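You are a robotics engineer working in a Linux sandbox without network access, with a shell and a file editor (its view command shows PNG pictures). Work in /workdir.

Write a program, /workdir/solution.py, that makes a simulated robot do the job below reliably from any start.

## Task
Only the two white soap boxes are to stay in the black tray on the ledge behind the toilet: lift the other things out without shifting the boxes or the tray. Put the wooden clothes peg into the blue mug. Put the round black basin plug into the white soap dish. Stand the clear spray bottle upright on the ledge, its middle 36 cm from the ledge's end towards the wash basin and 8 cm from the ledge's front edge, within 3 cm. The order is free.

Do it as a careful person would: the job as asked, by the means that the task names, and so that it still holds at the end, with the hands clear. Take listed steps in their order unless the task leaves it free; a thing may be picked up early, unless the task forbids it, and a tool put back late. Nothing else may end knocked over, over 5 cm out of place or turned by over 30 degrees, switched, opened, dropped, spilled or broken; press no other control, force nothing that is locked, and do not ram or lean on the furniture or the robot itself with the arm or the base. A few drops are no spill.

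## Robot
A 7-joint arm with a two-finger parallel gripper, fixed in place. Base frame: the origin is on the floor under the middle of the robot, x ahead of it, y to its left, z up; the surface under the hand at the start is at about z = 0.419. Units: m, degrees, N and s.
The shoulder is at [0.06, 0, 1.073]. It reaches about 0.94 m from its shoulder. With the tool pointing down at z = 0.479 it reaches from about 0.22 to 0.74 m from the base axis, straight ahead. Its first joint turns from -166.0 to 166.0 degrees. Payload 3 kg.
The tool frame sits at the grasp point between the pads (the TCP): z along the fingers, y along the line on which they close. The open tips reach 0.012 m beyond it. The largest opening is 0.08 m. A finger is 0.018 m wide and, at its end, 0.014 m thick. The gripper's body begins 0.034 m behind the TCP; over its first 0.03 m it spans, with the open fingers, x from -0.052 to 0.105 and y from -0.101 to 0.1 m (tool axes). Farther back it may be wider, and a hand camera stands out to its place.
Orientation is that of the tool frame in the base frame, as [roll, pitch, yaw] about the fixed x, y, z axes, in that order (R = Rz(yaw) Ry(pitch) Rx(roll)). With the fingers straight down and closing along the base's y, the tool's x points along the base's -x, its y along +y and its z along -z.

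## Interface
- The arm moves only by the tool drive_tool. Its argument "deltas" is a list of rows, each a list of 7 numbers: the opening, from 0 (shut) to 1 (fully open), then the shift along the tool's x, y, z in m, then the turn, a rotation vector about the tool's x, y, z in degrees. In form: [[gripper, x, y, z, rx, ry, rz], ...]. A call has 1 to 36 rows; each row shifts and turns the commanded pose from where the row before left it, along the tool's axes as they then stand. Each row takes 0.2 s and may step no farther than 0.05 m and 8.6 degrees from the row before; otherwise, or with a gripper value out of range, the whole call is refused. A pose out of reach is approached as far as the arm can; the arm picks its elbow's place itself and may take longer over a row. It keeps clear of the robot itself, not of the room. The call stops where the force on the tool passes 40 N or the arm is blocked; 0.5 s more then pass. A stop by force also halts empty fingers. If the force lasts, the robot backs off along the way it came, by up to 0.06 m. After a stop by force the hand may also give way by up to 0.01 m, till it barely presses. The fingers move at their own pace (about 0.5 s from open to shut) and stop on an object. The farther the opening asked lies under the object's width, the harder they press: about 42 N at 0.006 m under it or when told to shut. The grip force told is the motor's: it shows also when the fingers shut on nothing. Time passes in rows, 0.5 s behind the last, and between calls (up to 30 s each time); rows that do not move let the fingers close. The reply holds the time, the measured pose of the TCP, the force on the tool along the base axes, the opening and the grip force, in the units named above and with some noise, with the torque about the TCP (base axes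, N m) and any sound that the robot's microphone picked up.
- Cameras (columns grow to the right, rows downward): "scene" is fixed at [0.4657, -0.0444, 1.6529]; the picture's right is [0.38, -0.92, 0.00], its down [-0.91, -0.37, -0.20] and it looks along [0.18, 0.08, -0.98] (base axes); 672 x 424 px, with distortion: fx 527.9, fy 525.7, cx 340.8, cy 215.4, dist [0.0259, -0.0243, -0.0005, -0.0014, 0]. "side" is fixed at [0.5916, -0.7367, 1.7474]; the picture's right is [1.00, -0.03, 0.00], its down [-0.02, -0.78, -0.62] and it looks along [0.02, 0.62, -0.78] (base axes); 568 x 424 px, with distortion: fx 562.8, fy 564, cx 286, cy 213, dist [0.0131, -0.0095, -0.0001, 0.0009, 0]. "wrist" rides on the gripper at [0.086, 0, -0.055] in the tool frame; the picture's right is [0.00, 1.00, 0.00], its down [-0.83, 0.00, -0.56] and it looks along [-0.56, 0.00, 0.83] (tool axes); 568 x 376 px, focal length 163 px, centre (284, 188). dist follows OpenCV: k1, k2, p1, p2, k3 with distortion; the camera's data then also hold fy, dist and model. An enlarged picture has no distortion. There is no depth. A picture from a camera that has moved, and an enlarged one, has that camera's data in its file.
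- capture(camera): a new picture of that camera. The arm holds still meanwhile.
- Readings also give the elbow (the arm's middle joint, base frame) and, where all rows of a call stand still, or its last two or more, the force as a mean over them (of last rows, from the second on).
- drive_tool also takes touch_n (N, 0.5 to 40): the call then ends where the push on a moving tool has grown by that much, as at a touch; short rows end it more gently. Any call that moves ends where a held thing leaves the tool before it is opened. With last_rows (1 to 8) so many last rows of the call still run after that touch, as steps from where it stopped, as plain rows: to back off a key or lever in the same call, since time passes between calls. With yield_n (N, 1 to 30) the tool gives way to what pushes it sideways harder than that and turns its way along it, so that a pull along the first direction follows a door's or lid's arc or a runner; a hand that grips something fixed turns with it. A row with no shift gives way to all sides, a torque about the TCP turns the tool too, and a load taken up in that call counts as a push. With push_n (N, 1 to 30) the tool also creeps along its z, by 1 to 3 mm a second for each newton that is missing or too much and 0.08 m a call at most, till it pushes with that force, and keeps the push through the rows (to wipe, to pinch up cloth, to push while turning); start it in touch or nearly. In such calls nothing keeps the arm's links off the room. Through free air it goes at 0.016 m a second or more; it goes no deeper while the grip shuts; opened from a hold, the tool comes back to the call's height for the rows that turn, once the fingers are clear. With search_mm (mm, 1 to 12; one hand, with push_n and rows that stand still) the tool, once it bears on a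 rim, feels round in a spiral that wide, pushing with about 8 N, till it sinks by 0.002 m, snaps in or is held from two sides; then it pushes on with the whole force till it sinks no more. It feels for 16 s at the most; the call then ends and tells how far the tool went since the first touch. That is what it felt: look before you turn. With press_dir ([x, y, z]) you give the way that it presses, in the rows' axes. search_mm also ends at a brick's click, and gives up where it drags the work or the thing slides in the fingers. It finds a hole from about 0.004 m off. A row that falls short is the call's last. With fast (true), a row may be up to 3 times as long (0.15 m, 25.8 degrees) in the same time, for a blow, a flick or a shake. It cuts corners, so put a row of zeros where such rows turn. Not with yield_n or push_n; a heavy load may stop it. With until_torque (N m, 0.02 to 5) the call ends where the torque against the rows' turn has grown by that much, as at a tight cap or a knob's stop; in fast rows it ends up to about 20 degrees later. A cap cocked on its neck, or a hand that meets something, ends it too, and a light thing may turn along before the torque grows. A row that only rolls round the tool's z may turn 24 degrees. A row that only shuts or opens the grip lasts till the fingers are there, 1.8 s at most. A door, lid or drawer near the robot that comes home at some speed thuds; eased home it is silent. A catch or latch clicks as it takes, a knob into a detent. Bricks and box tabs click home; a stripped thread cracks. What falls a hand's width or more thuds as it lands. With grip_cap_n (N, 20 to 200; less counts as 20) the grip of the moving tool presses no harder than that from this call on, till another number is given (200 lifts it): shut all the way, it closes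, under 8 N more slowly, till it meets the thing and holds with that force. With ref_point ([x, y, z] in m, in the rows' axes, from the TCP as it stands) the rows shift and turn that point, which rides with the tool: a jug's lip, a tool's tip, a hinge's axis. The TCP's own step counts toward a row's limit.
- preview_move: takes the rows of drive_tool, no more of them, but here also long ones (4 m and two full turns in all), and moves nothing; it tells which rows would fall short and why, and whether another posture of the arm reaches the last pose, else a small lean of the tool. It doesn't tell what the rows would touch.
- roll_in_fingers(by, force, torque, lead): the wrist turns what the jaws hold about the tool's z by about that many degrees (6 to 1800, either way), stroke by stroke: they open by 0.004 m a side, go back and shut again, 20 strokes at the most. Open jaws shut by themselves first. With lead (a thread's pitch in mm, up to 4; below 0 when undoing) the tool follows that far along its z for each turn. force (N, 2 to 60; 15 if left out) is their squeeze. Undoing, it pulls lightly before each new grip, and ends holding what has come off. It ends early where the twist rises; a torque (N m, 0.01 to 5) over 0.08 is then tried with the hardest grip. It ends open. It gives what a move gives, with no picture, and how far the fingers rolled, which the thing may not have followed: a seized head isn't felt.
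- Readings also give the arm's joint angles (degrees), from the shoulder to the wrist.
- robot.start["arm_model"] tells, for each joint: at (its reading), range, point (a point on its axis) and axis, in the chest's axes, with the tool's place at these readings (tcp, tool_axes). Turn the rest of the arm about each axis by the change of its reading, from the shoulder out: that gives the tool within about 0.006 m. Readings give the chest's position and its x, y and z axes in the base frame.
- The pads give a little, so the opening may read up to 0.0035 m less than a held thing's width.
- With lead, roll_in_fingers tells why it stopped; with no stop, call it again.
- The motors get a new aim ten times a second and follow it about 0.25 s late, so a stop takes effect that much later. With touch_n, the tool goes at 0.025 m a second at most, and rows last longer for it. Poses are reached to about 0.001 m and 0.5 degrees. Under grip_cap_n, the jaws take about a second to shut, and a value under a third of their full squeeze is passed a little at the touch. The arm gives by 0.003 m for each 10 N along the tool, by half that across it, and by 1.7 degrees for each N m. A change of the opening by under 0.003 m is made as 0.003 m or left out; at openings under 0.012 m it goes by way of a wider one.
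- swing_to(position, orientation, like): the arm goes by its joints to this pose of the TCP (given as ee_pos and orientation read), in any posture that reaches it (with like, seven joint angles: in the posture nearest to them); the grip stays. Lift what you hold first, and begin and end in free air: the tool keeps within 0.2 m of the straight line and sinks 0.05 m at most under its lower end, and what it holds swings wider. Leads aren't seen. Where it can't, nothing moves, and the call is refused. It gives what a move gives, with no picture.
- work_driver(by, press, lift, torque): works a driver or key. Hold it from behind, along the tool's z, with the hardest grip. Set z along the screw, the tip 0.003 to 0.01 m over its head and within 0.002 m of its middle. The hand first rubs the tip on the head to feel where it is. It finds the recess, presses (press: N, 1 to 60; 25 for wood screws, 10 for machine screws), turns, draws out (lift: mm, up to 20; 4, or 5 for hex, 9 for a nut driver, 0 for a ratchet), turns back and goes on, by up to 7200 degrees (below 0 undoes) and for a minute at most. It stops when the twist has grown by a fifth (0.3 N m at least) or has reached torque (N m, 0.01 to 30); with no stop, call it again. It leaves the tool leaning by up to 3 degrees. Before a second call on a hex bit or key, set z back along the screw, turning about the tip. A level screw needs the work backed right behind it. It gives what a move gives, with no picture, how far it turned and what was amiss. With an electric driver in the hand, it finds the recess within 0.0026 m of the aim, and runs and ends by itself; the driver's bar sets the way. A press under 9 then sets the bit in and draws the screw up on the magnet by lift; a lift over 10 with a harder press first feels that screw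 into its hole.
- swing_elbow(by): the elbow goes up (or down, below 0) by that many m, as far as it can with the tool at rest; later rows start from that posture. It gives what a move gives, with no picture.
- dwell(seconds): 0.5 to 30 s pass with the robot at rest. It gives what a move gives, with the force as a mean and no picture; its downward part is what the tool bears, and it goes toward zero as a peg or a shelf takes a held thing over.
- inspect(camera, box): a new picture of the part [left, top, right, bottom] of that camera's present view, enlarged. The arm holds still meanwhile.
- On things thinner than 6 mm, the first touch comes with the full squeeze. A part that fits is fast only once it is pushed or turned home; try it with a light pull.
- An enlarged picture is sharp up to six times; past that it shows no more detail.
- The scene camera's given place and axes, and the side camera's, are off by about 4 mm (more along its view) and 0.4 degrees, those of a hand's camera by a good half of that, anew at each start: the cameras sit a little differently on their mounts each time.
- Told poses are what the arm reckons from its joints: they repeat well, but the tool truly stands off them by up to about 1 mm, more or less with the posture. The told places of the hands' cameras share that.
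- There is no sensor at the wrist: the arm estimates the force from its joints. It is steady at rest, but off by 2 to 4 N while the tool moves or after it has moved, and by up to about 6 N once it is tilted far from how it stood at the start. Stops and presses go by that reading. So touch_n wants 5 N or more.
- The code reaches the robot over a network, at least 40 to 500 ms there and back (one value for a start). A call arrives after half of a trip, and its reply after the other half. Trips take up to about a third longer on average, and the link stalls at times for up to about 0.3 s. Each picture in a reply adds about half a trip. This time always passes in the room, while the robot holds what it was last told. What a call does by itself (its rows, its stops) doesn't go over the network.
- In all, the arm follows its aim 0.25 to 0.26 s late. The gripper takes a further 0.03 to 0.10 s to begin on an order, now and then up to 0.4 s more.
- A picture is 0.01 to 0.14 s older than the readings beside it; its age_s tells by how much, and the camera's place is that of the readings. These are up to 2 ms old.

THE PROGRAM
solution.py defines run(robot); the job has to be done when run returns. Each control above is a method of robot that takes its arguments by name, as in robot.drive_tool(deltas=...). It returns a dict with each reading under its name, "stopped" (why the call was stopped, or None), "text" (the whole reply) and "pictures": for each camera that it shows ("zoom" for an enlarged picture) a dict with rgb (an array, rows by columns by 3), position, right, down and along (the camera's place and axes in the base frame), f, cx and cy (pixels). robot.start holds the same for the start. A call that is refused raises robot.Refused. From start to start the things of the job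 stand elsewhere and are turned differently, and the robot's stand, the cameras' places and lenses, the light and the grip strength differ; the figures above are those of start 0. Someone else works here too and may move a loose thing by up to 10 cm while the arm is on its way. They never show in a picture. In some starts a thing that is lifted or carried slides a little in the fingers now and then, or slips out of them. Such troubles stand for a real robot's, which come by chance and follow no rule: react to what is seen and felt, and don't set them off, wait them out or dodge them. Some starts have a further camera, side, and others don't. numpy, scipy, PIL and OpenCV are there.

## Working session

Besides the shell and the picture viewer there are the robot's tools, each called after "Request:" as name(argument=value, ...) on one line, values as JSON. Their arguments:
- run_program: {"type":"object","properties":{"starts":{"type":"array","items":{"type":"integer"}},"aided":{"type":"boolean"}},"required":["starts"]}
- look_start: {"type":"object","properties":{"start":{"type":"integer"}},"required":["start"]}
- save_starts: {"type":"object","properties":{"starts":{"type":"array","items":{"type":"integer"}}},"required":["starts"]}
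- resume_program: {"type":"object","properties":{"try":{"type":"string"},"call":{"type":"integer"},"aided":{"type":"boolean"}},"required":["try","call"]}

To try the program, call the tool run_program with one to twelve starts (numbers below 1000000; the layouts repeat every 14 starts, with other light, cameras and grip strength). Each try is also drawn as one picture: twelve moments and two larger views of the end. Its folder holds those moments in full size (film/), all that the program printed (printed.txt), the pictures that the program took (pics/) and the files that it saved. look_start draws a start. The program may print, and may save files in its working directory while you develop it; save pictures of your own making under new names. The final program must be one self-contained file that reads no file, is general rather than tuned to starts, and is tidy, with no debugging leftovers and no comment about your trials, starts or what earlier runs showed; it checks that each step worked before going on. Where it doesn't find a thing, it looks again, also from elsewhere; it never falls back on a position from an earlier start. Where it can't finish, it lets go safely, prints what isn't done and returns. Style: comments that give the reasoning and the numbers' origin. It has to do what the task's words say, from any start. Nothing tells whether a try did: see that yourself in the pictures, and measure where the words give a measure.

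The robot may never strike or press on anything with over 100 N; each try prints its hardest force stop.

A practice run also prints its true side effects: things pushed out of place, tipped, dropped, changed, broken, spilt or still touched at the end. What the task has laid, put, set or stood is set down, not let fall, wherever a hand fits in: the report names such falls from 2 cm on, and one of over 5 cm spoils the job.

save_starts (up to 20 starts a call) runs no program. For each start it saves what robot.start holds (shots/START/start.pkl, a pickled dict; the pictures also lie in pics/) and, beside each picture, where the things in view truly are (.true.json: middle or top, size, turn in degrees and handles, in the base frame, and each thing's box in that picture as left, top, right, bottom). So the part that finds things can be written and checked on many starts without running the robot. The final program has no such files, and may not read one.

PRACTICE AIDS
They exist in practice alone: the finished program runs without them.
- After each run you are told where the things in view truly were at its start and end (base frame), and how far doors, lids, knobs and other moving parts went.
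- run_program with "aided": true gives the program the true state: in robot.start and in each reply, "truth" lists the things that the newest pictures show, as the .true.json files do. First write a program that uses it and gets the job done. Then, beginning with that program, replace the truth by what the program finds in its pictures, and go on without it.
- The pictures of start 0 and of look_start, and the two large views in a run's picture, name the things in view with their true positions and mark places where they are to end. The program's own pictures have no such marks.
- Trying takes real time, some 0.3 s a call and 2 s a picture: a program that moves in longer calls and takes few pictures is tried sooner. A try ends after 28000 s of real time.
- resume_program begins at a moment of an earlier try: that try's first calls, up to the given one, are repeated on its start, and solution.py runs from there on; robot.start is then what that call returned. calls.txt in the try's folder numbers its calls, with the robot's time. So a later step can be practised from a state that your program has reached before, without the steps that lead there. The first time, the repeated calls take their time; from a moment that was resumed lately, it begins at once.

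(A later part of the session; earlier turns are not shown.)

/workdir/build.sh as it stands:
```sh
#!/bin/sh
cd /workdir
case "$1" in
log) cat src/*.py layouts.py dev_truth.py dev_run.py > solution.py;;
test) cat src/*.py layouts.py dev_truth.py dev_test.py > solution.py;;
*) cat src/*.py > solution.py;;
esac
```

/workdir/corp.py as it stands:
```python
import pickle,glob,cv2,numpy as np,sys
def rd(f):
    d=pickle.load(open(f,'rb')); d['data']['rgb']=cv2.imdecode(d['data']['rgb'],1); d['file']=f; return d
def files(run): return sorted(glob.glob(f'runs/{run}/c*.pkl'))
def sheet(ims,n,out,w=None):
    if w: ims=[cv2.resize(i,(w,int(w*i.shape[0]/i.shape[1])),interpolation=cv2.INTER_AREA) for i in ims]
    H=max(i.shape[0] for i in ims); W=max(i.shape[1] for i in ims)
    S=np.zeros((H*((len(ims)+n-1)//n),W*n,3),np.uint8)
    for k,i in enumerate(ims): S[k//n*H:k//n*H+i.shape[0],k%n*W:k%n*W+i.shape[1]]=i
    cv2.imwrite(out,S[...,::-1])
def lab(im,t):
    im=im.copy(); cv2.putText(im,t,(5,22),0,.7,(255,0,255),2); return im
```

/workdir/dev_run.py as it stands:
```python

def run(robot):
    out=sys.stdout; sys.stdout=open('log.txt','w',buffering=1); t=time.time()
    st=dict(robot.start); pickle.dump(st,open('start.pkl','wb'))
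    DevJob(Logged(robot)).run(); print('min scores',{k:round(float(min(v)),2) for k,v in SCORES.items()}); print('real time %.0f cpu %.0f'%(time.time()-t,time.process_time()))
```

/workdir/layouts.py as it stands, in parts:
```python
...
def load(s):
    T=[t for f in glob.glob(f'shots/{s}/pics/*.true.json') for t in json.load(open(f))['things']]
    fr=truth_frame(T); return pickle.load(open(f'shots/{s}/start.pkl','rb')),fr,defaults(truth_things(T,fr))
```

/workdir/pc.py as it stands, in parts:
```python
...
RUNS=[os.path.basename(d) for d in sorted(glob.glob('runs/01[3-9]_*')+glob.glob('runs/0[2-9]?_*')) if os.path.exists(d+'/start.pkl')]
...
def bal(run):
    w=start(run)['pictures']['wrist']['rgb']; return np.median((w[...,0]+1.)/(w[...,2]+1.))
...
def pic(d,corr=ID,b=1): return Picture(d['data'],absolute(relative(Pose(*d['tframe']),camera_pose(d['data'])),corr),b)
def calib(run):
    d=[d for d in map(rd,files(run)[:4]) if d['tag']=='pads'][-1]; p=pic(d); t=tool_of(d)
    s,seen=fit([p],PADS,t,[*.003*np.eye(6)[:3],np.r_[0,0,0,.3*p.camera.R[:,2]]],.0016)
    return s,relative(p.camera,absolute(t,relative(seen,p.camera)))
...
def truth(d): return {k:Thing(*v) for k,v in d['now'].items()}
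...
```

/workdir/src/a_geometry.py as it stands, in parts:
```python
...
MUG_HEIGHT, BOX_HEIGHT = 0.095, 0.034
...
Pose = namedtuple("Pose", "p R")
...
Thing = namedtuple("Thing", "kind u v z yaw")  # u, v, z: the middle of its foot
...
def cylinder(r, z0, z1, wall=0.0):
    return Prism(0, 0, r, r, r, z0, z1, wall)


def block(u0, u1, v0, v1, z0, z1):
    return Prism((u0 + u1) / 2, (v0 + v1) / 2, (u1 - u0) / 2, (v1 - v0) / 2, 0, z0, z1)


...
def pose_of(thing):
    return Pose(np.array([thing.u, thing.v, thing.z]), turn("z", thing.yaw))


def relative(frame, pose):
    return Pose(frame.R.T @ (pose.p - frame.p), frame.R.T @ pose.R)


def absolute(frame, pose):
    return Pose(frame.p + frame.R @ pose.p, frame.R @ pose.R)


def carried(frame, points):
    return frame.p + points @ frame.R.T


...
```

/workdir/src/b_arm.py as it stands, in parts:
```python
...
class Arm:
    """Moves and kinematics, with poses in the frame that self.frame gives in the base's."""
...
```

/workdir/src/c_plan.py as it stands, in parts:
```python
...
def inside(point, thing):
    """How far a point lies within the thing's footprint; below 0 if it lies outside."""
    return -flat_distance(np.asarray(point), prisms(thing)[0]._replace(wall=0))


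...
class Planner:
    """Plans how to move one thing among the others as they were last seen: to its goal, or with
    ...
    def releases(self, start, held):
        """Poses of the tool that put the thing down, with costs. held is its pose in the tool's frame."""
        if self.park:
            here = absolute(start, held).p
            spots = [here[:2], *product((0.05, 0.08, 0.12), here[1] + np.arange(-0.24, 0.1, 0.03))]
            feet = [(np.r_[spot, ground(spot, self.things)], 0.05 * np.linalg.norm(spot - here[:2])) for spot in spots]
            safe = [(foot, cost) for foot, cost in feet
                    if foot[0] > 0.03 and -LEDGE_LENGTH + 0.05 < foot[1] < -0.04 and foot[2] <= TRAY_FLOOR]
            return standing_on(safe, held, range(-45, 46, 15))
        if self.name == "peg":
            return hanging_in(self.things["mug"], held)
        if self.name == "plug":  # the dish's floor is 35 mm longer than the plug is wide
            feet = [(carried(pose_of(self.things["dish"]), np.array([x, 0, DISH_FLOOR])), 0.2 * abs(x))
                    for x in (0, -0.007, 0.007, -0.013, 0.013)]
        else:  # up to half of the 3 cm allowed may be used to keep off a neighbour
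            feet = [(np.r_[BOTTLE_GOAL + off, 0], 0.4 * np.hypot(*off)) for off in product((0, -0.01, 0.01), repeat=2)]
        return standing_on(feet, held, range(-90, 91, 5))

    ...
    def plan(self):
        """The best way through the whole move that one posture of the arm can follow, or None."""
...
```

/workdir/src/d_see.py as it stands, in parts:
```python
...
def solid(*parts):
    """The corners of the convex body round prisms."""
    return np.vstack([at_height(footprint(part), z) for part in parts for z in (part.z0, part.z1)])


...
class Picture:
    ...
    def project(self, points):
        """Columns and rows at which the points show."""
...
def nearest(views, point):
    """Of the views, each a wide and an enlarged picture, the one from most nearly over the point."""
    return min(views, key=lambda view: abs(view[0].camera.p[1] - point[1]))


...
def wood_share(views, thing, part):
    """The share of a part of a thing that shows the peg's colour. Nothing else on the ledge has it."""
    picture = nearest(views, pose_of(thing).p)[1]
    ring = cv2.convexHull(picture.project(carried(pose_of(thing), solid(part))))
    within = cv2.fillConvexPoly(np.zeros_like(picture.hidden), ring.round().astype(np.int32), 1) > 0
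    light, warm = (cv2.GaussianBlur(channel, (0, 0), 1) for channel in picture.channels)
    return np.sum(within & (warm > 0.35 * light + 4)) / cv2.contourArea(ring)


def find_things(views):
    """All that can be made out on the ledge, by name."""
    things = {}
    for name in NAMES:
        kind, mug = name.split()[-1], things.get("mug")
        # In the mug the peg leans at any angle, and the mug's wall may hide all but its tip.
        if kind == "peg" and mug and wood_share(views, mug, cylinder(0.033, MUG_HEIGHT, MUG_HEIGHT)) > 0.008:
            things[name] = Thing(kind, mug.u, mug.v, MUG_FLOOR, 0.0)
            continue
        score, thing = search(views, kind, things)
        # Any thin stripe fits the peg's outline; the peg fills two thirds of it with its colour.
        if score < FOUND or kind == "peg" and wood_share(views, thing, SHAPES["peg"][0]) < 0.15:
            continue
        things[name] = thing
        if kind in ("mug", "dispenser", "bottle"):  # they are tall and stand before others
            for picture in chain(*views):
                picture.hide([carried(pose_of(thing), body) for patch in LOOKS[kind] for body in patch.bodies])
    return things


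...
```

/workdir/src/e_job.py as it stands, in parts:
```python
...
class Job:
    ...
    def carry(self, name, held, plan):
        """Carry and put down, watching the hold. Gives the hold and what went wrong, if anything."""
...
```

```bash
cd /workdir && cut -c1-260 runs/020_start61/log.txt; cat dev_truth.py | head -120; cat t11.py; cat pc.py
```

```text
[14] survey  frame 1.0 -0.3 0.03 | tray 3,1 mug 2,1 disp 2,4 bott 2,1 dish 3,1 box 2,0 othe 1,1 plug 2,1 peg 1,0
[14] Planner peg room 6.5 (-0,55,180) (-20,15,0)
  [32] grip 30 N width 0.0126
  [92 drive_tool t=92.9] TRUTH peg [  0.057  -0.583   0.02  158.   ] -> [  0.067  -0.582   0.007 169.   ] tcp [ 0.058 -0.582  0.09 ]
[112] survey  frame 1.0 -0.3 0.03 | tray 2,2 mug 2,1 disp 2,2 bott 1,1 dish 3,2 box 1,1 othe 1,1 plug 2,2 peg -15,3
[112] Planner plug room 6.7 (20,20,0) (-30,20,-0)
  [131] grip 30 N width 0.0126
[184] survey  frame 1.0 -0.3 0.03 | tray 2,1 mug 2,1 disp 1,3 bott 1,1 dish 2,1 box 1,0 othe 1,0 plug 2,1 peg -14,2
[184] Planner bottle room 8.0 (0,80,180) (-5,80,180)
  [202] grip 30 N width 0.0433
  [258 drive_tool] stopped: stopped in row 3: the force on the tool changed by as much as was aske F [2.3 0.8 3. ]
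[270] survey  frame 1.0 -0.3 0.03 | tray 2,1 mug 2,1 disp 2,3 bott 1,2 dish 2,2 box 1,0 othe 1,-0 plug 2,1 peg -14,2
Done: only the soap boxes are left in the tray.
min scores {'spot': 0.38, 'tray': 0.5, 'mug': 0.39, 'dispenser': 0.57, 'bottle': 0.44, 'dish': 0.62, 'box': 0.73, 'plug': 0.47, 'peg': 0.25, 'ledge': 0.53, 't_peg': 0.75, 'h_peg': 0.65, 't_mug': 0.63, 't_plug': 0.35, 't_dish': 0.5, 't_bottle': 0.33, 'h_bottle'
real time 539 cpu 43

import sys,warnings,time
warnings.simplefilter('ignore')
def eul(p):
    a=Rotation.from_matrix(p.R).as_euler('ZYZ',degrees=True); return '(%.0f,%.0f,%.0f)'%(a[0],180-a[1],a[2])
np.set_printoptions(precision=4,suppress=True,linewidth=200)
TNAMES={'peg':'clothes peg','plug':'basin plug','bottle':'plain spray bottle'}
class Logged:
    def __init__(s,robot):
        s.r=robot; s.start=robot.start; s.Refused=robot.Refused; s.last={}; s.now={}; s.T=[]; s.frame=None; s.n=0; s.ee=robot.start['ee_pos']; s.grip=0
        s.note('start',robot.start)
    def note(s,name,rep):
        T=rep.get('truth')
        if rep.get('stopped'): print('  [%d %s] stopped:'%(s.n,name),rep['stopped'][:70],'F',np.round(rep.get('force',0),1))
        if 'ee_pos' in rep:
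            if rep['grip_force']>5 and s.grip<=5: print('  [%d] grip %.0f N width %.4f'%(s.n,rep['grip_force'],rep['width']))
            s.ee=rep['ee_pos']; s.grip=rep['grip_force']
        for line in rep.get('text','').split('\n'):
            if 'sound' in line.lower() or 'thud' in line.lower(): print('  [%d] %s'%(s.n,line[:120]))
        if not T: return
        s.T=T
        if s.frame is None:
            if not any(t['name']=='toilet ledge' for t in T): return
            s.frame=truth_frame(T)
        ee=s.frame.R.T@(np.array(s.ee)-s.frame.p)
        for k,t in truth_things(T,s.frame).items():
            o=s.last.get(k); s.now[k]=t
            if o is None or np.abs(np.subtract(t[1:4],o[1:4])).max()>.0015 or abs(wrap(t.yaw-o.yaw))>3:
                if o is not None and not (k in TNAMES and s.grip>5 and np.linalg.norm(ee-t[1:4])<(.16 if k=='bottle' else .08)): print('  [%d %s t=%s] TRUTH %s'%(s.n,name,rep.get('time'),k),np.round(o[1:],3),'->',np.round(t[1:],3),'tcp',ee.round(3))
                s.last[k]=t
    def __getattr__(s,name):
        f=getattr(s.r,name)
        def g(**k):
            s.n+=1; rep=f(**k); s.note(name,rep); return rep
        return g
class Saving(Eyes):
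    tag=''; extra=None
    def take(s,points=None):
        p=super().take(points); d=dict(p.data); d['rgb']=cv2.imencode('.png',d['rgb'])[1]
        pickle.dump(dict(data=d,tag=s.tag,extra=s.extra,T=s.robot.T,now={k:tuple(v) for k,v in s.robot.now.items()},frame=tuple(s.arm.frame),tframe=s.robot.frame and tuple(s.robot.frame),corr=tuple(s.correction),reading={k:s.arm.reading[k] for k in('ee_pos','orientation','width','joint angles','time')},gap=s.arm.gap),open('c%03d.pkl'%s.robot.n,'wb'))
        s.tag=''; s.extra=None
        return p
    def calibrate(s): s.tag='pads'; return super().calibrate()
    def track(s,thing): s.tag='track '+thing.kind; s.extra=tuple(thing); return super().track(thing)
    def seek(s,*a): s.tag='seek'; return super().seek(*a)
    def hold(s,name,held):
        s.tag='hold '+name; s.extra=tuple(held); h=super().hold(name,held)
        if h is None: print('  [%d] hold not seen'%s.robot.n)
        return h
Eyes=Saving
SCORES={}
def spy(name,key):
    f=globals()[name]
    def g(*a):
        r=f(*a); SCORES.setdefault(key(*a),[]).append(r[0]); return r
    globals()[name]=g
spy('spot_ledge',lambda *a:'spot'); spy('true_ledge',lambda *a:'ledge'); spy('search',lambda v,k,t:k); spy('near_by',lambda p,t:'t_'+t.kind); spy('in_hand',lambda p,n,*a:'h_'+n)
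class DevJob(Job):
    def survey(s):
        super().survey(); r=s.robot; out=''
        if r.frame:
            e=standing('',relative(r.frame,s.arm.frame)); out='frame %.1f %.1f %.2f |'%(1000*e.u,1000*e.v,e.yaw)
            for k,t in s.things.items():
                t=standing(t.kind,relative(r.frame,absolute(s.arm.frame,pose_of(t)))); c=[x for x in r.now.values() if x.kind==t.kind]
                if c: x=min(c,key=lambda x:abs(x.v-t.v)); out+=' %s %.0f,%.0f'%(k[:4],1000*(t.u-x.u),1000*(t.v-x.v))
        print('[%d] survey'%r.n,[n for n in NAMES if n not in s.things] or '',out)
    def choose(s,names):
        planner,plan=super().choose(names)
        print('[%d]'%s.robot.n,type(planner).__name__, planner.name, 'room %.1f' % (plan.room * 1000), eul(plan.approach[-1]), eul(plan.carry[-1])); return planner,plan
# find_things on all saved surveys
from pc import *
import sys,pc
W=[]; M={0:[],1:[]}; n=0
for run in RUNS[int(sys.argv[1])::2]:
    if len(sys.argv)>2 and run[:3]<sys.argv[2]: continue
    b=bal(run); ds=[d for d in map(rd,files(run)) if d['tag']=='']
    c=calib(run)[1] if run<'014' else Pose(*ds[-1]['corr'])
    for i in range(0,len(ds)-3,4):
        if ds[i]['tframe'] is None: continue
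        ps=[pic(d,c,b) for d in ds[i:i+4]]; views=[ps[:2],ps[2:]]; T=truth(ds[i+3]); th=find_things(views); n+=1
        if len(th)<9: print(ds[i]['file'],'missing',set(NAMES)-set(th))
        inmug=inside(pose_of(T['peg']).p,T['mug'])>0
        M[int(inmug)].append(wood_share(views,th['mug'],cylinder(0.033, MUG_HEIGHT, MUG_HEIGHT)))
        if not inmug and 'peg' in th: W.append(wood_share(views,th['peg'],SHAPES['peg'][0]))
        for k,t in th.items():
            c_=[x for x in T.values() if x.kind==t.kind]
            if c_ and not(k=='peg' and inmug) and min(np.hypot(x.u-t.u,x.v-t.v) for x in c_)>(.0045 if k!='dispenser' else .01): print(ds[i]['file'],'BAD',t,c_)
        if abs(th['box'].v-th['other box'].v)<.1: print(ds[i]['file'],'same box')
print(n,'wood',np.sort(W)[:4],'empty',max(M[0]),'in mug',np.sort(M[1])[:5]*100)
# perception test helpers
import glob,pickle,os,time,warnings
exec(''.join(open(f).read() for f in sorted(glob.glob('src/*.py'))))
from corp import rd,files,sheet,lab
np.set_printoptions(precision=2,suppress=True,linewidth=200)
RUNS=[os.path.basename(d) for d in sorted(glob.glob('runs/01[3-9]_*')+glob.glob('runs/0[2-9]?_*')) if os.path.exists(d+'/start.pkl')]
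def start(run): return pickle.load(open(f'runs/{run}/start.pkl','rb'))
def tool_of(d):
    r=d['reading']; return relative(Pose(*d['tframe']),Pose(np.array(r['ee_pos']),Rotation.from_euler('xyz',r['orientation'],degrees=True).as_matrix()))
def bal(run):
    w=start(run)['pictures']['wrist']['rgb']; return np.median((w[...,0]+1.)/(w[...,2]+1.))
ID=Pose(np.zeros(3),np.eye(3))
def pic(d,corr=ID,b=1): return Picture(d['data'],absolute(relative(Pose(*d['tframe']),camera_pose(d['data'])),corr),b)
def calib(run):
    d=[d for d in map(rd,files(run)[:4]) if d['tag']=='pads'][-1]; p=pic(d); t=tool_of(d)
    s,seen=fit([p],PADS,t,[*.003*np.eye(6)[:3],np.r_[0,0,0,.3*p.camera.R[:,2]]],.0016)
    return s,relative(p.camera,absolute(t,relative(seen,p.camera)))
def corpus(want):
    """want(d)->bool; yields run,d,picture"""
    for run in RUNS:
        c=calib(run)[1]; b=bal(run)
        for f in files(run):
            d=pickle.load(open(f,'rb')); d['file']=f
            if want(d): d['data']['rgb']=cv2.imdecode(d['data']['rgb'],1); yield run,d,pic(d,c,b)
def surveys(run):
    c=calib(run)[1]; b=bal(run); ds=[d for d in map(rd,files(run)) if d['tag']=='']
    return [(ds[i+3],[pic(d,c,b) for d in ds[i:i+4]]) for i in range(0,len(ds)-3,4)]
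def truth(d): return {k:Thing(*v) for k,v in d['now'].items()}
def draw(p,items,scale=2,gain=1.):
    im=cv2.resize(np.clip(255*(p.data['rgb']/255.)**(1/gain),0,255).astype(np.uint8),None,fx=scale,fy=scale,interpolation=cv2.INTER_CUBIC)
    for patches,pose in items:
        for k,(patch,pts,n) in enumerate(p.outlines(patches,pose)):
            for x in p.project(pts):
                if np.abs(x).max()<5000: cv2.circle(im,tuple(int(round(v)) for v in (x+.5)*scale-.5),1,[(255,0,0),(0,255,0),(0,200,255)][k],-1)
    return im
def dense(patches,k=3): return [p._replace(count=p.count*k) for p in patches]
from scipy.optimize import minimize
I3=np.eye(3)[None]
def sc(ps,P,pose,blur): return match(ps,P,pose,pose.p[None],I3,blur)[0]
def tune(make,x0,cases,blur,step=.5,rounds=3,free=None):
    """coordinate search; cases = [(pictures,pose)]"""
    x=np.array(x0,float); F=lambda x: np.mean([sc(ps,dense(make(*x),2),pose,blur) for ps,pose in cases]); best=F(x)
    for r in range(rounds):
        for i in (range(len(x)) if free is None else free):
            for sg in (1,-1):
                moved=False
                while True:
                    y=x.copy(); y[i]+=sg*step; f=F(y)
                    if f<=best: break
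                    x,best,moved=y,f,True
                if moved: break
        step/=2
    return x,best
```

```bash
cd /workdir && cat > t13.py <<'E'
from pc import *
import sys
ims=[]
for run in [r for r in RUNS if r[:3] in ('015','020')]:
    b=bal(run); ds=[d for d in map(rd,files(run)) if d['tag']=='']
    c=Pose(*ds[-1]['corr']); out=[]
    for i in range(0,len(ds)-3,4):
        if ds[i]['tframe'] is None: continue
        ps=[pic(d,c,b) for d in ds[i:i+4]]; views=[ps[:2],ps[2:]]; T=truth(ds[i+3])
        if inside(pose_of(T['peg']).p,T['mug'])>0:
            w=wood_share(views,T['mug'],cylinder(0.033, MUG_HEIGHT, MUG_HEIGHT)); out.append(round(100*w,1))
            if run=='020_start61':
                p=nearest(views,pose_of(T['mug']).p)[1]; x,y=p.project(carried(pose_of(T['mug']),np.array([0,0,.095]))).astype(int)
                im=np.pad(p.data['rgb'],((80,80),(80,80),(0,0)))[y:y+160,x:x+160]; ims.append(cv2.resize(im,None,fx=2.5,fy=2.5,interpolation=cv2.INTER_CUBIC))
    print(run,out,'mug',np.round(T['mug'][1:3],3),'peg',np.round(T['peg'][1:],3))
from PIL import Image
Image.fromarray(np.hstack(ims)).save('o.png')
E
python3 t13.py
```

```text
015_start43 [np.float64(5.5), np.float64(5.9), np.float64(5.5)] mug [ 0.08 -0.55] peg [  0.09  -0.56   0.01 136.  ]
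015_start44 [np.float64(5.1), np.float64(5.0), np.float64(5.2)] mug [ 0.08 -0.56] peg [  0.09  -0.56   0.01 159.  ]
015_start45 [np.float64(14.3), np.float64(14.5), np.float64(13.9)] mug [ 0.07 -0.59] peg [ 0.07 -0.6   0.01 61.  ]
015_start46 [np.float64(8.0), np.float64(7.9), np.float64(7.4)] mug [ 0.05 -0.58] peg [  0.07  -0.58   0.01 158.  ]
015_start47 [np.float64(9.1), np.float64(8.7), np.float64(8.7)] mug [ 0.05 -0.58] peg [  0.07  -0.58   0.01 166.  ]
015_start48 [np.float64(12.3), np.float64(12.2), np.float64(12.5)] mug [ 0.05 -0.58] peg [  0.06  -0.59   0.01 157.  ]
015_start49 [np.float64(12.9), np.float64(12.0), np.float64(12.5)] mug [ 0.12 -0.58] peg [  0.12  -0.57   0.01 -13.  ]
015_start50 [np.float64(2.2), np.float64(2.0), np.float64(2.3)] mug [ 0.07 -0.61] peg [  0.08  -0.59   0.01 -77.  ]
015_start51 [np.float64(13.9), np.float64(13.5), np.float64(12.8)] mug [ 0.08 -0.61] peg [  0.09  -0.61   0.01 152.  ]
015_start52 [np.float64(8.7), np.float64(9.7), np.float64(10.9)] mug [ 0.08 -0.55] peg [  0.09  -0.56   0.01 141.  ]
015_start53 [np.float64(10.9), np.float64(9.3), np.float64(10.7)] mug [ 0.08 -0.61] peg [  0.09  -0.61   0.01 143.  ]
015_start54 [np.float64(4.2), np.float64(4.7), np.float64(5.2)] mug [ 0.08 -0.55] peg [   0.09   -0.55    0.01 -179.  ]
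020_start56 [np.float64(5.7), np.float64(5.6), np.float64(5.7)] mug [ 0.07 -0.55] peg [  0.09  -0.56   0.01 158.  ]
020_start57 [np.float64(10.3), np.float64(10.4), np.float64(9.8)] mug [ 0.08 -0.55] peg [  0.09  -0.56   0.01 148.  ]
020_start58 [np.float64(8.2), np.float64(7.9), np.float64(8.1)] mug [ 0.08 -0.56] peg [  0.09  -0.56   0.01 166.  ]
020_start59 [np.float64(11.4), np.float64(11.5), np.float64(11.1)] mug [ 0.08 -0.59] peg [ 0.08 -0.6   0.01 74.  ]
020_start60 [np.float64(9.1), np.float64(7.5), np.float64(9.3)] mug [ 0.05 -0.58] peg [  0.05  -0.58   0.01 120.  ]
020_start61 [np.float64(0.6), np.float64(2.8), np.float64(0.9), np.float64(1.1)] mug [ 0.05 -0.58] peg [  0.07  -0.58   0.01 169.  ]
020_start62 [np.float64(9.8), np.float64(10.0), np.float64(10.2)] mug [ 0.05 -0.58] peg [  0.06  -0.59   0.01 137.  ]
020_start63 [np.float64(8.7), np.float64(8.8), np.float64(9.5)] mug [ 0.12 -0.58] peg [  0.12  -0.57   0.01 -21.  ]
020_start64 [np.float64(10.3), np.float64(10.1), np.float64(10.1)] mug [ 0.07 -0.61] peg [  0.09  -0.62   0.01 150.  ]
020_start65 [np.float64(2.4), np.float64(3.3), np.float64(3.2)] mug [ 0.08 -0.61] peg [  0.07  -0.59   0.01 -45.  ]
020_start68 [np.float64(6.1), np.float64(6.1), np.float64(5.8)] mug [ 0.08 -0.55] peg [   0.09   -0.54    0.01 -106.  ]
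020_start69 [np.float64(5.2), np.float64(5.7), np.float64(5.7)] mug [ 0.08 -0.55] peg [  0.08  -0.53   0.01 -55.  ]
```

View /workdir/o.png

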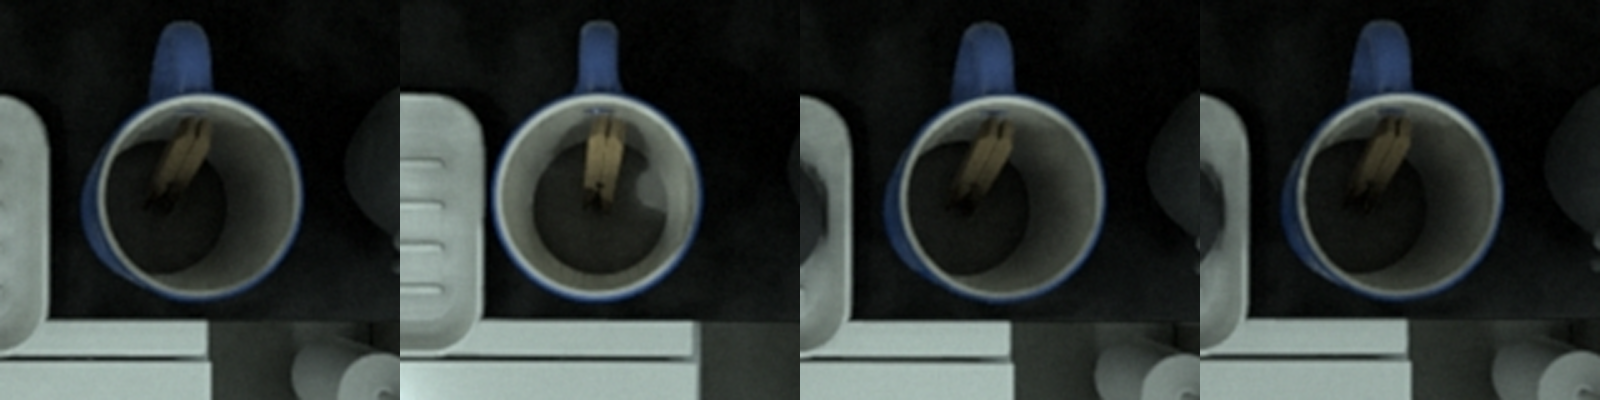

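```bash
cd /workdir && cat > t14.py <<'E'
from pc import *
def share(views,thing,part,a,c):
    picture = nearest(views, pose_of(thing).p)[1]
    ring = cv2.convexHull(picture.project(carried(pose_of(thing), solid(part))))
    within = cv2.fillConvexPoly(np.zeros_like(picture.hidden), ring.round().astype(np.int32), 1) > 0
    light, warm = (cv2.GaussianBlur(channel, (0, 0), 1) for channel in picture.channels)
    return np.sum(within & (warm > a * light + c)) / cv2.contourArea(ring)
P=[(.35,4),(.3,4),(.3,3),(.25,4),(.25,3),(.2,4),(.2,3)]
M={p:{0:[],1:[]} for p in P}; B={p:[] for p in P}
for run in [r for r in RUNS if r[:3] in ('013','014','015','020')]:
    b=bal(run); ds=[d for d in map(rd,files(run)) if d['tag']=='']
    c=calib(run)[1] if run<'014' else Pose(*ds[-1]['corr'])
    for i in range(0,len(ds)-3,4):
        if ds[i]['tframe'] is None: continue
        ps=[pic(d,c,b) for d in ds[i:i+4]]; views=[ps[:2],ps[2:]]; T=truth(ds[i+3])
        k=int(inside(pose_of(T['peg']).p,T['mug'])>0)
        for p in P:
            M[p][k].append(100*share(views,T['mug'],cylinder(0.033, MUG_HEIGHT, MUG_HEIGHT),*p))
            # whole-ledge false wood, once the peg is in the mug
            if k: B[p].append(100*share(views,T['tray'],block(-.06,.1,-.125,.125,0.01,0.01),*p))
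for p in P: print(p,'empty',len(M[p][0]),np.sort(M[p][0])[-4:],'full',np.sort(M[p][1])[:6],'tray',np.sort(B[p])[-3:])
E
python3 t14.py
```

```text
(0.35, 4) empty 41 [0. 0. 0. 0.] full [0.59 0.91 1.13 1.98 2.23 2.33] tray [0.04 0.05 0.06]
(0.3, 4) empty 41 [0. 0. 0. 0.] full [3.57 3.73 3.99 4.3  4.35 4.87] tray [0.25 0.26 0.27]
(0.3, 3) empty 41 [0.   0.   0.   0.05] full [4.23 4.28 4.69 5.14 5.35 5.6 ] tray [0.36 0.37 0.37]
(0.25, 4) empty 41 [0. 0. 0. 0.] full [4.36 4.38 4.66 5.24 5.38 5.79] tray [0.5  0.51 0.54]
(0.25, 3) empty 41 [0.   0.   0.   0.18] full [4.82 4.98 5.23 6.13 6.14 6.35] tray [0.63 0.64 0.66]
(0.2, 4) empty 41 [0.   0.   0.   0.03] full [4.77 4.9  5.05 6.08 6.22 6.38] tray [0.84 0.85 0.85]
(0.2, 3) empty 41 [0.13 0.13 0.29 1.  ] full [5.82 5.88 6.37 6.99 7.13 7.22] tray [1.01 1.04 1.05]
```

```bash
cd /workdir && cat t12.py | head -40; cat layouts.py | head -40; ls runs/020_start62 | grep -v '^c[0-9]'
```

```text
import sys,time,types,warnings
warnings.simplefilter('ignore')
exec(''.join(open(f).read() for f in ['src/a_geometry.py','src/b_arm.py','src/c_plan.py','layouts.py']))
np.set_printoptions(precision=3,suppress=True,linewidth=200)
rng=np.random.default_rng(int(sys.argv[1]))
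for s in map(int,sys.argv[2:]):
    st,fr,th=load(s); arm=Arm(types.SimpleNamespace(start=st)); arm.frame=fr; out=[]
    while len(out)<12:
        r=rng.choice([.03,.03,rng.uniform(.03,.1)]); a=rng.uniform(0,7)
        peg=Thing('peg',.032+r*np.cos(a),-.135+r*np.sin(a),.004,float(rng.choice([-8,8,rng.uniform(-30,30)])))
        if inside(pose_of(peg).p,th['tray'])<0 or clearance([pose_of(peg)],mantle(SHAPES['peg'],.003),obstacles(th,['peg']))[0]<.001: continue
        t=th|{'peg':peg}; pl=Planner(arm,t,'peg').plan(); o='(%.0f,%.0f,%.0f) '%(1000*peg.u,1000*peg.v,peg.yaw)
        if pl: o+='%.1f'%(1000*pl.room)
        else:
            t|={'plug':Thing('plug',th['dish'].u,th['dish'].v,.009,0.),'bottle':Thing('bottle',.08,-.36,0,80.)}
            pl=Planner(arm,t,'peg').plan()
            if pl: o+='later %.1f'%(1000*pl.room)
            else:
                pl=Dragger(arm,t).plan()
                if not pl: o+='NO DRAG'
                else:
                    p2=standing('peg',absolute(pl.carry[0],relative(pl.approach[-1],pose_of(peg)))); p2l=Planner(arm,t|{'peg':p2},'peg').plan()
                    o+='drag %.1f->(%.0f,%.0f,%.0f) '%(1000*pl.room,1000*p2.u,1000*p2.v,p2.yaw)+('%.1f'%(1000*p2l.room) if p2l else 'NONE')
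        out.append(o)
    print(s,'; '.join(out),flush=True)
import json,glob,pickle
def truth_things(T,frame):
    out={}
    fy=np.degrees(np.arctan2(frame.R[1,0],frame.R[0,0]))
    for t in T:
        n=t['name']
        if 'yaw' not in t or 'centre' not in t: continue
        p=frame.R.T@(np.array(t['centre'])-frame.p); yaw=wrap(t['yaw']-fy); z=t['foot_top_z'][0]-.589
        d=turn('z',yaw)
        if n=='clothes peg': q=p+d@[0,.004,0]; out['peg']=Thing('peg',q[0],q[1],z,yaw)
        if n=='mug': q=p-d@[.0185,0,0]; out['mug']=Thing('mug',q[0],q[1],z,yaw)
        if n=='plain spray bottle': out['bottle']=Thing('bottle',p[0],p[1],z,wrap(yaw+180))
        if n=='basin plug': out['plug']=Thing('plug',p[0],p[1],z,0.)
        if n=='soap dish': out['dish']=Thing('dish',p[0],p[1],z,yaw)
        if n=='tray': out['tray']=Thing('tray',p[0],p[1],z,wrap(yaw+90))
        if n=='dispenser lid': out['dispenser']=Thing('dispenser',p[0],p[1],0,yaw)
        if n=='soap box': out['box1' if p[1]>-.135 else 'box2']=Thing('box',p[0],p[1],z,yaw)
    return out
def truth_frame(T):
    t=[t for t in T if t['name']=='toilet ledge'][0]; R=turn('z',t['yaw']+90.)
    return Pose(np.array(t['top'])-R@[.08,-.46,0],R)
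def defaults(th):
    return {'tray':Thing('tray',.059,-.133,0,0.),'box1':Thing('box',.042,-.068,.004,0.),'box2':Thing('box',.042,-.202,.004,0.),
      'dispenser':Thing('dispenser',.09,min(-.694,th['mug'].v-.125),0,-125.)}|th
def load(s):
    T=[t for f in glob.glob(f'shots/{s}/pics/*.true.json') for t in json.load(open(f))['things']]
    fr=truth_frame(T); return pickle.load(open(f'shots/{s}/start.pkl','rb')),fr,defaults(truth_things(T,fr))
calls.txt
film
film.png
log.txt
pics
printed.txt
solution.py
start.pkl
```

```bash
cd /workdir && cat > t15.py <<'E'
import sys,time,types,warnings
warnings.simplefilter('ignore')
src=''.join(open(f).read() for f in ['src/a_geometry.py','src/b_arm.py','src/c_plan.py','layouts.py'])
for offs in ('(0, -0.007, 0.007, -0.013, 0.013)','(0, -0.005, 0.005, -0.009, 0.009)','(0, -0.007, 0.007)'):
    exec(src.replace('(0, -0.007, 0.007, -0.013, 0.013)',offs)); out=[]
    for s in range(14):
        st,fr,th=load(s); arm=Arm(types.SimpleNamespace(start=st)); arm.frame=fr
        th['peg']=Thing('peg',th['mug'].u,th['mug'].v,.005,0.)
        pl=Planner(arm,th,'plug').plan()
        held=relative(pl.approach[-1],pose_of(th['plug'])); end=relative(pose_of(th['dish']),absolute(pl.carry[-1],held))
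        out.append('%d: %.1f x%.0f'%(s,1000*pl.room,1000*end.p[0]))
    print(offs,'; '.join(out))
E
python3 t15.py; cat > t16.py <<'E'
from pc import *
from PIL import Image
ims=[]
for run in ('020_start62','015_start48','020_start61','020_start58'):
    b=bal(run); ds=[d for d in map(rd,files(run)) if d['tag']=='']; c=Pose(*ds[-1]['corr'])
    ps=[pic(d,c,b) for d in ds[-4:]]; views=[ps[:2],ps[2:]]; T=truth(ds[-1])
    p=nearest(views,pose_of(T['dish']).p)[1]; x,y=p.project(carried(pose_of(T['dish']),np.array([0,0,.02]))).astype(int)
    im=np.pad(p.data['rgb'],((80,80),(80,80),(0,0)))[y:y+160,x:x+160]; ims.append(cv2.resize(im,None,fx=2.5,fy=2.5,interpolation=cv2.INTER_CUBIC))
    print(run,[ (t['size'],t['foot_top_z']) for t in ds[-1]['T'] if t['name']=='basin plug'])
Image.fromarray(np.hstack(ims)).save('o.png')
E
python3 t16.py
```

```text
(0, -0.007, 0.007, -0.013, 0.013) 0: 7.2 x0; 1: 7.2 x0; 2: 7.2 x0; 3: 7.2 x0; 4: 7.2 x0; 5: 7.2 x0; 6: 6.4 x-13; 7: 7.2 x0; 8: 7.2 x0; 9: 7.2 x0; 10: 7.2 x0; 11: 7.2 x0; 12: 7.2 x0; 13: 7.2 x0
(0, -0.005, 0.005, -0.009, 0.009) 0: 7.2 x0; 1: 7.2 x0; 2: 7.2 x0; 3: 7.2 x0; 4: 7.2 x0; 5: 7.2 x0; 6: 4.1 x-9; 7: 7.2 x0; 8: 7.2 x0; 9: 7.2 x0; 10: 7.2 x0; 11: 7.2 x0; 12: 7.2 x0; 13: 7.2 x0
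(0, -0.007, 0.007) 0: 7.2 x0; 1: 7.2 x0; 2: 7.2 x0; 3: 7.2 x0; 4: 7.2 x0; 5: 7.2 x0; 6: 4.1 x-7; 7: 7.2 x0; 8: 7.2 x0; 9: 7.2 x0; 10: 7.2 x0; 11: 7.2 x0; 12: 7.2 x0; 13: 7.2 x0
020_start62 [([0.066, 0.066, 0.03], [0.592, 0.635])]
015_start48 [([0.066, 0.066, 0.03], [0.593, 0.634])]
020_start61 [([0.066, 0.066, 0.03], [0.598, 0.628])]
020_start58 [([0.066, 0.066, 0.03], [0.598, 0.628])]
```

View /workdir/o.png

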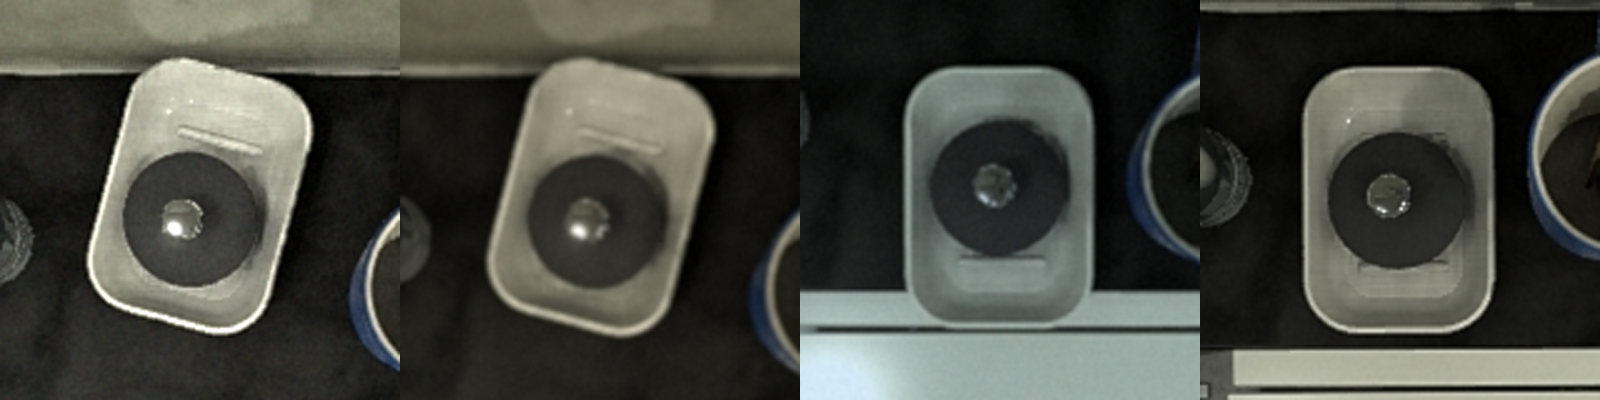

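```bash
cd /workdir && python3 - <<'E'
import re
p='src/d_see.py'; s=open(p).read()
s=s.replace('''    """The share of a part of a thing that shows the peg's colour. Nothing else on the ledge has it."""''','''    """The share of a part of a thing that shows the peg's colour: even in shade, red exceeds blue by
    a third of the brightness, and 4 grey levels are grain. Nothing else on the ledge is so warm."""''')
s=s.replace("warm > 0.35 * light + 4","warm > 0.28 * light + 4")
s=s.replace("MUG_HEIGHT, MUG_HEIGHT)) > 0.008:","MUG_HEIGHT, MUG_HEIGHT)) > 0.01:")
open(p,'w').write(s)
E
./build.sh; awk 'length>120{print FILENAME":"FNR": "length}' src/*.py
python3 - <<'E'
import ast,re
s=open('/workdir/solution.py').read(); t=ast.parse(s)
names=set()
for n in ast.walk(t):
    if isinstance(n,(ast.FunctionDef,ast.ClassDef)): names.add(n.name)
    elif isinstance(n,ast.Name) and isinstance(n.ctx,ast.Store): names.add(n.id)
    elif isinstance(n,ast.Attribute) and isinstance(n.ctx,ast.Store): names.add(n.attr)
    elif isinstance(n,ast.alias): names.add(n.asname or n.name)
    elif isinstance(n,ast.arg): names.add(n.arg)
print([n for n in names if len(re.findall(r'\b'+n+r'\b',s))<2])
# unused arguments and locals
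for f in ast.walk(t):
    if isinstance(f,ast.FunctionDef):
        loads={n.id for n in ast.walk(f) if isinstance(n,ast.Name) and isinstance(n.ctx,ast.Load)}
        st={n.id for n in ast.walk(f) if isinstance(n,ast.Name) and isinstance(n.ctx,ast.Store)}|{a.arg for a in f.args.args}
        if st-loads-{'_','self'}: print(f.name,st-loads-{'_','self'})
E
```

```text
src/a_geometry.py:180: 121
src/c_plan.py:150: 128
src/c_plan.py:174: 121
src/c_plan.py:182: 136
src/c_plan.py:244: 121
src/c_plan.py:247: 122
src/c_plan.py:270: 125
src/c_plan.py:280: 126
src/d_see.py:44: 132
src/d_see.py:57: 129
src/d_see.py:134: 123
src/d_see.py:149: 132
src/d_see.py:150: 125
src/d_see.py:154: 134
src/d_see.py:287: 124
src/e_job.py:71: 122
src/e_job.py:72: 123
src/e_job.py:84: 121
src/e_job.py:104: 122
src/e_job.py:111: 122
[]
deliveries {'room', 'start'}
```

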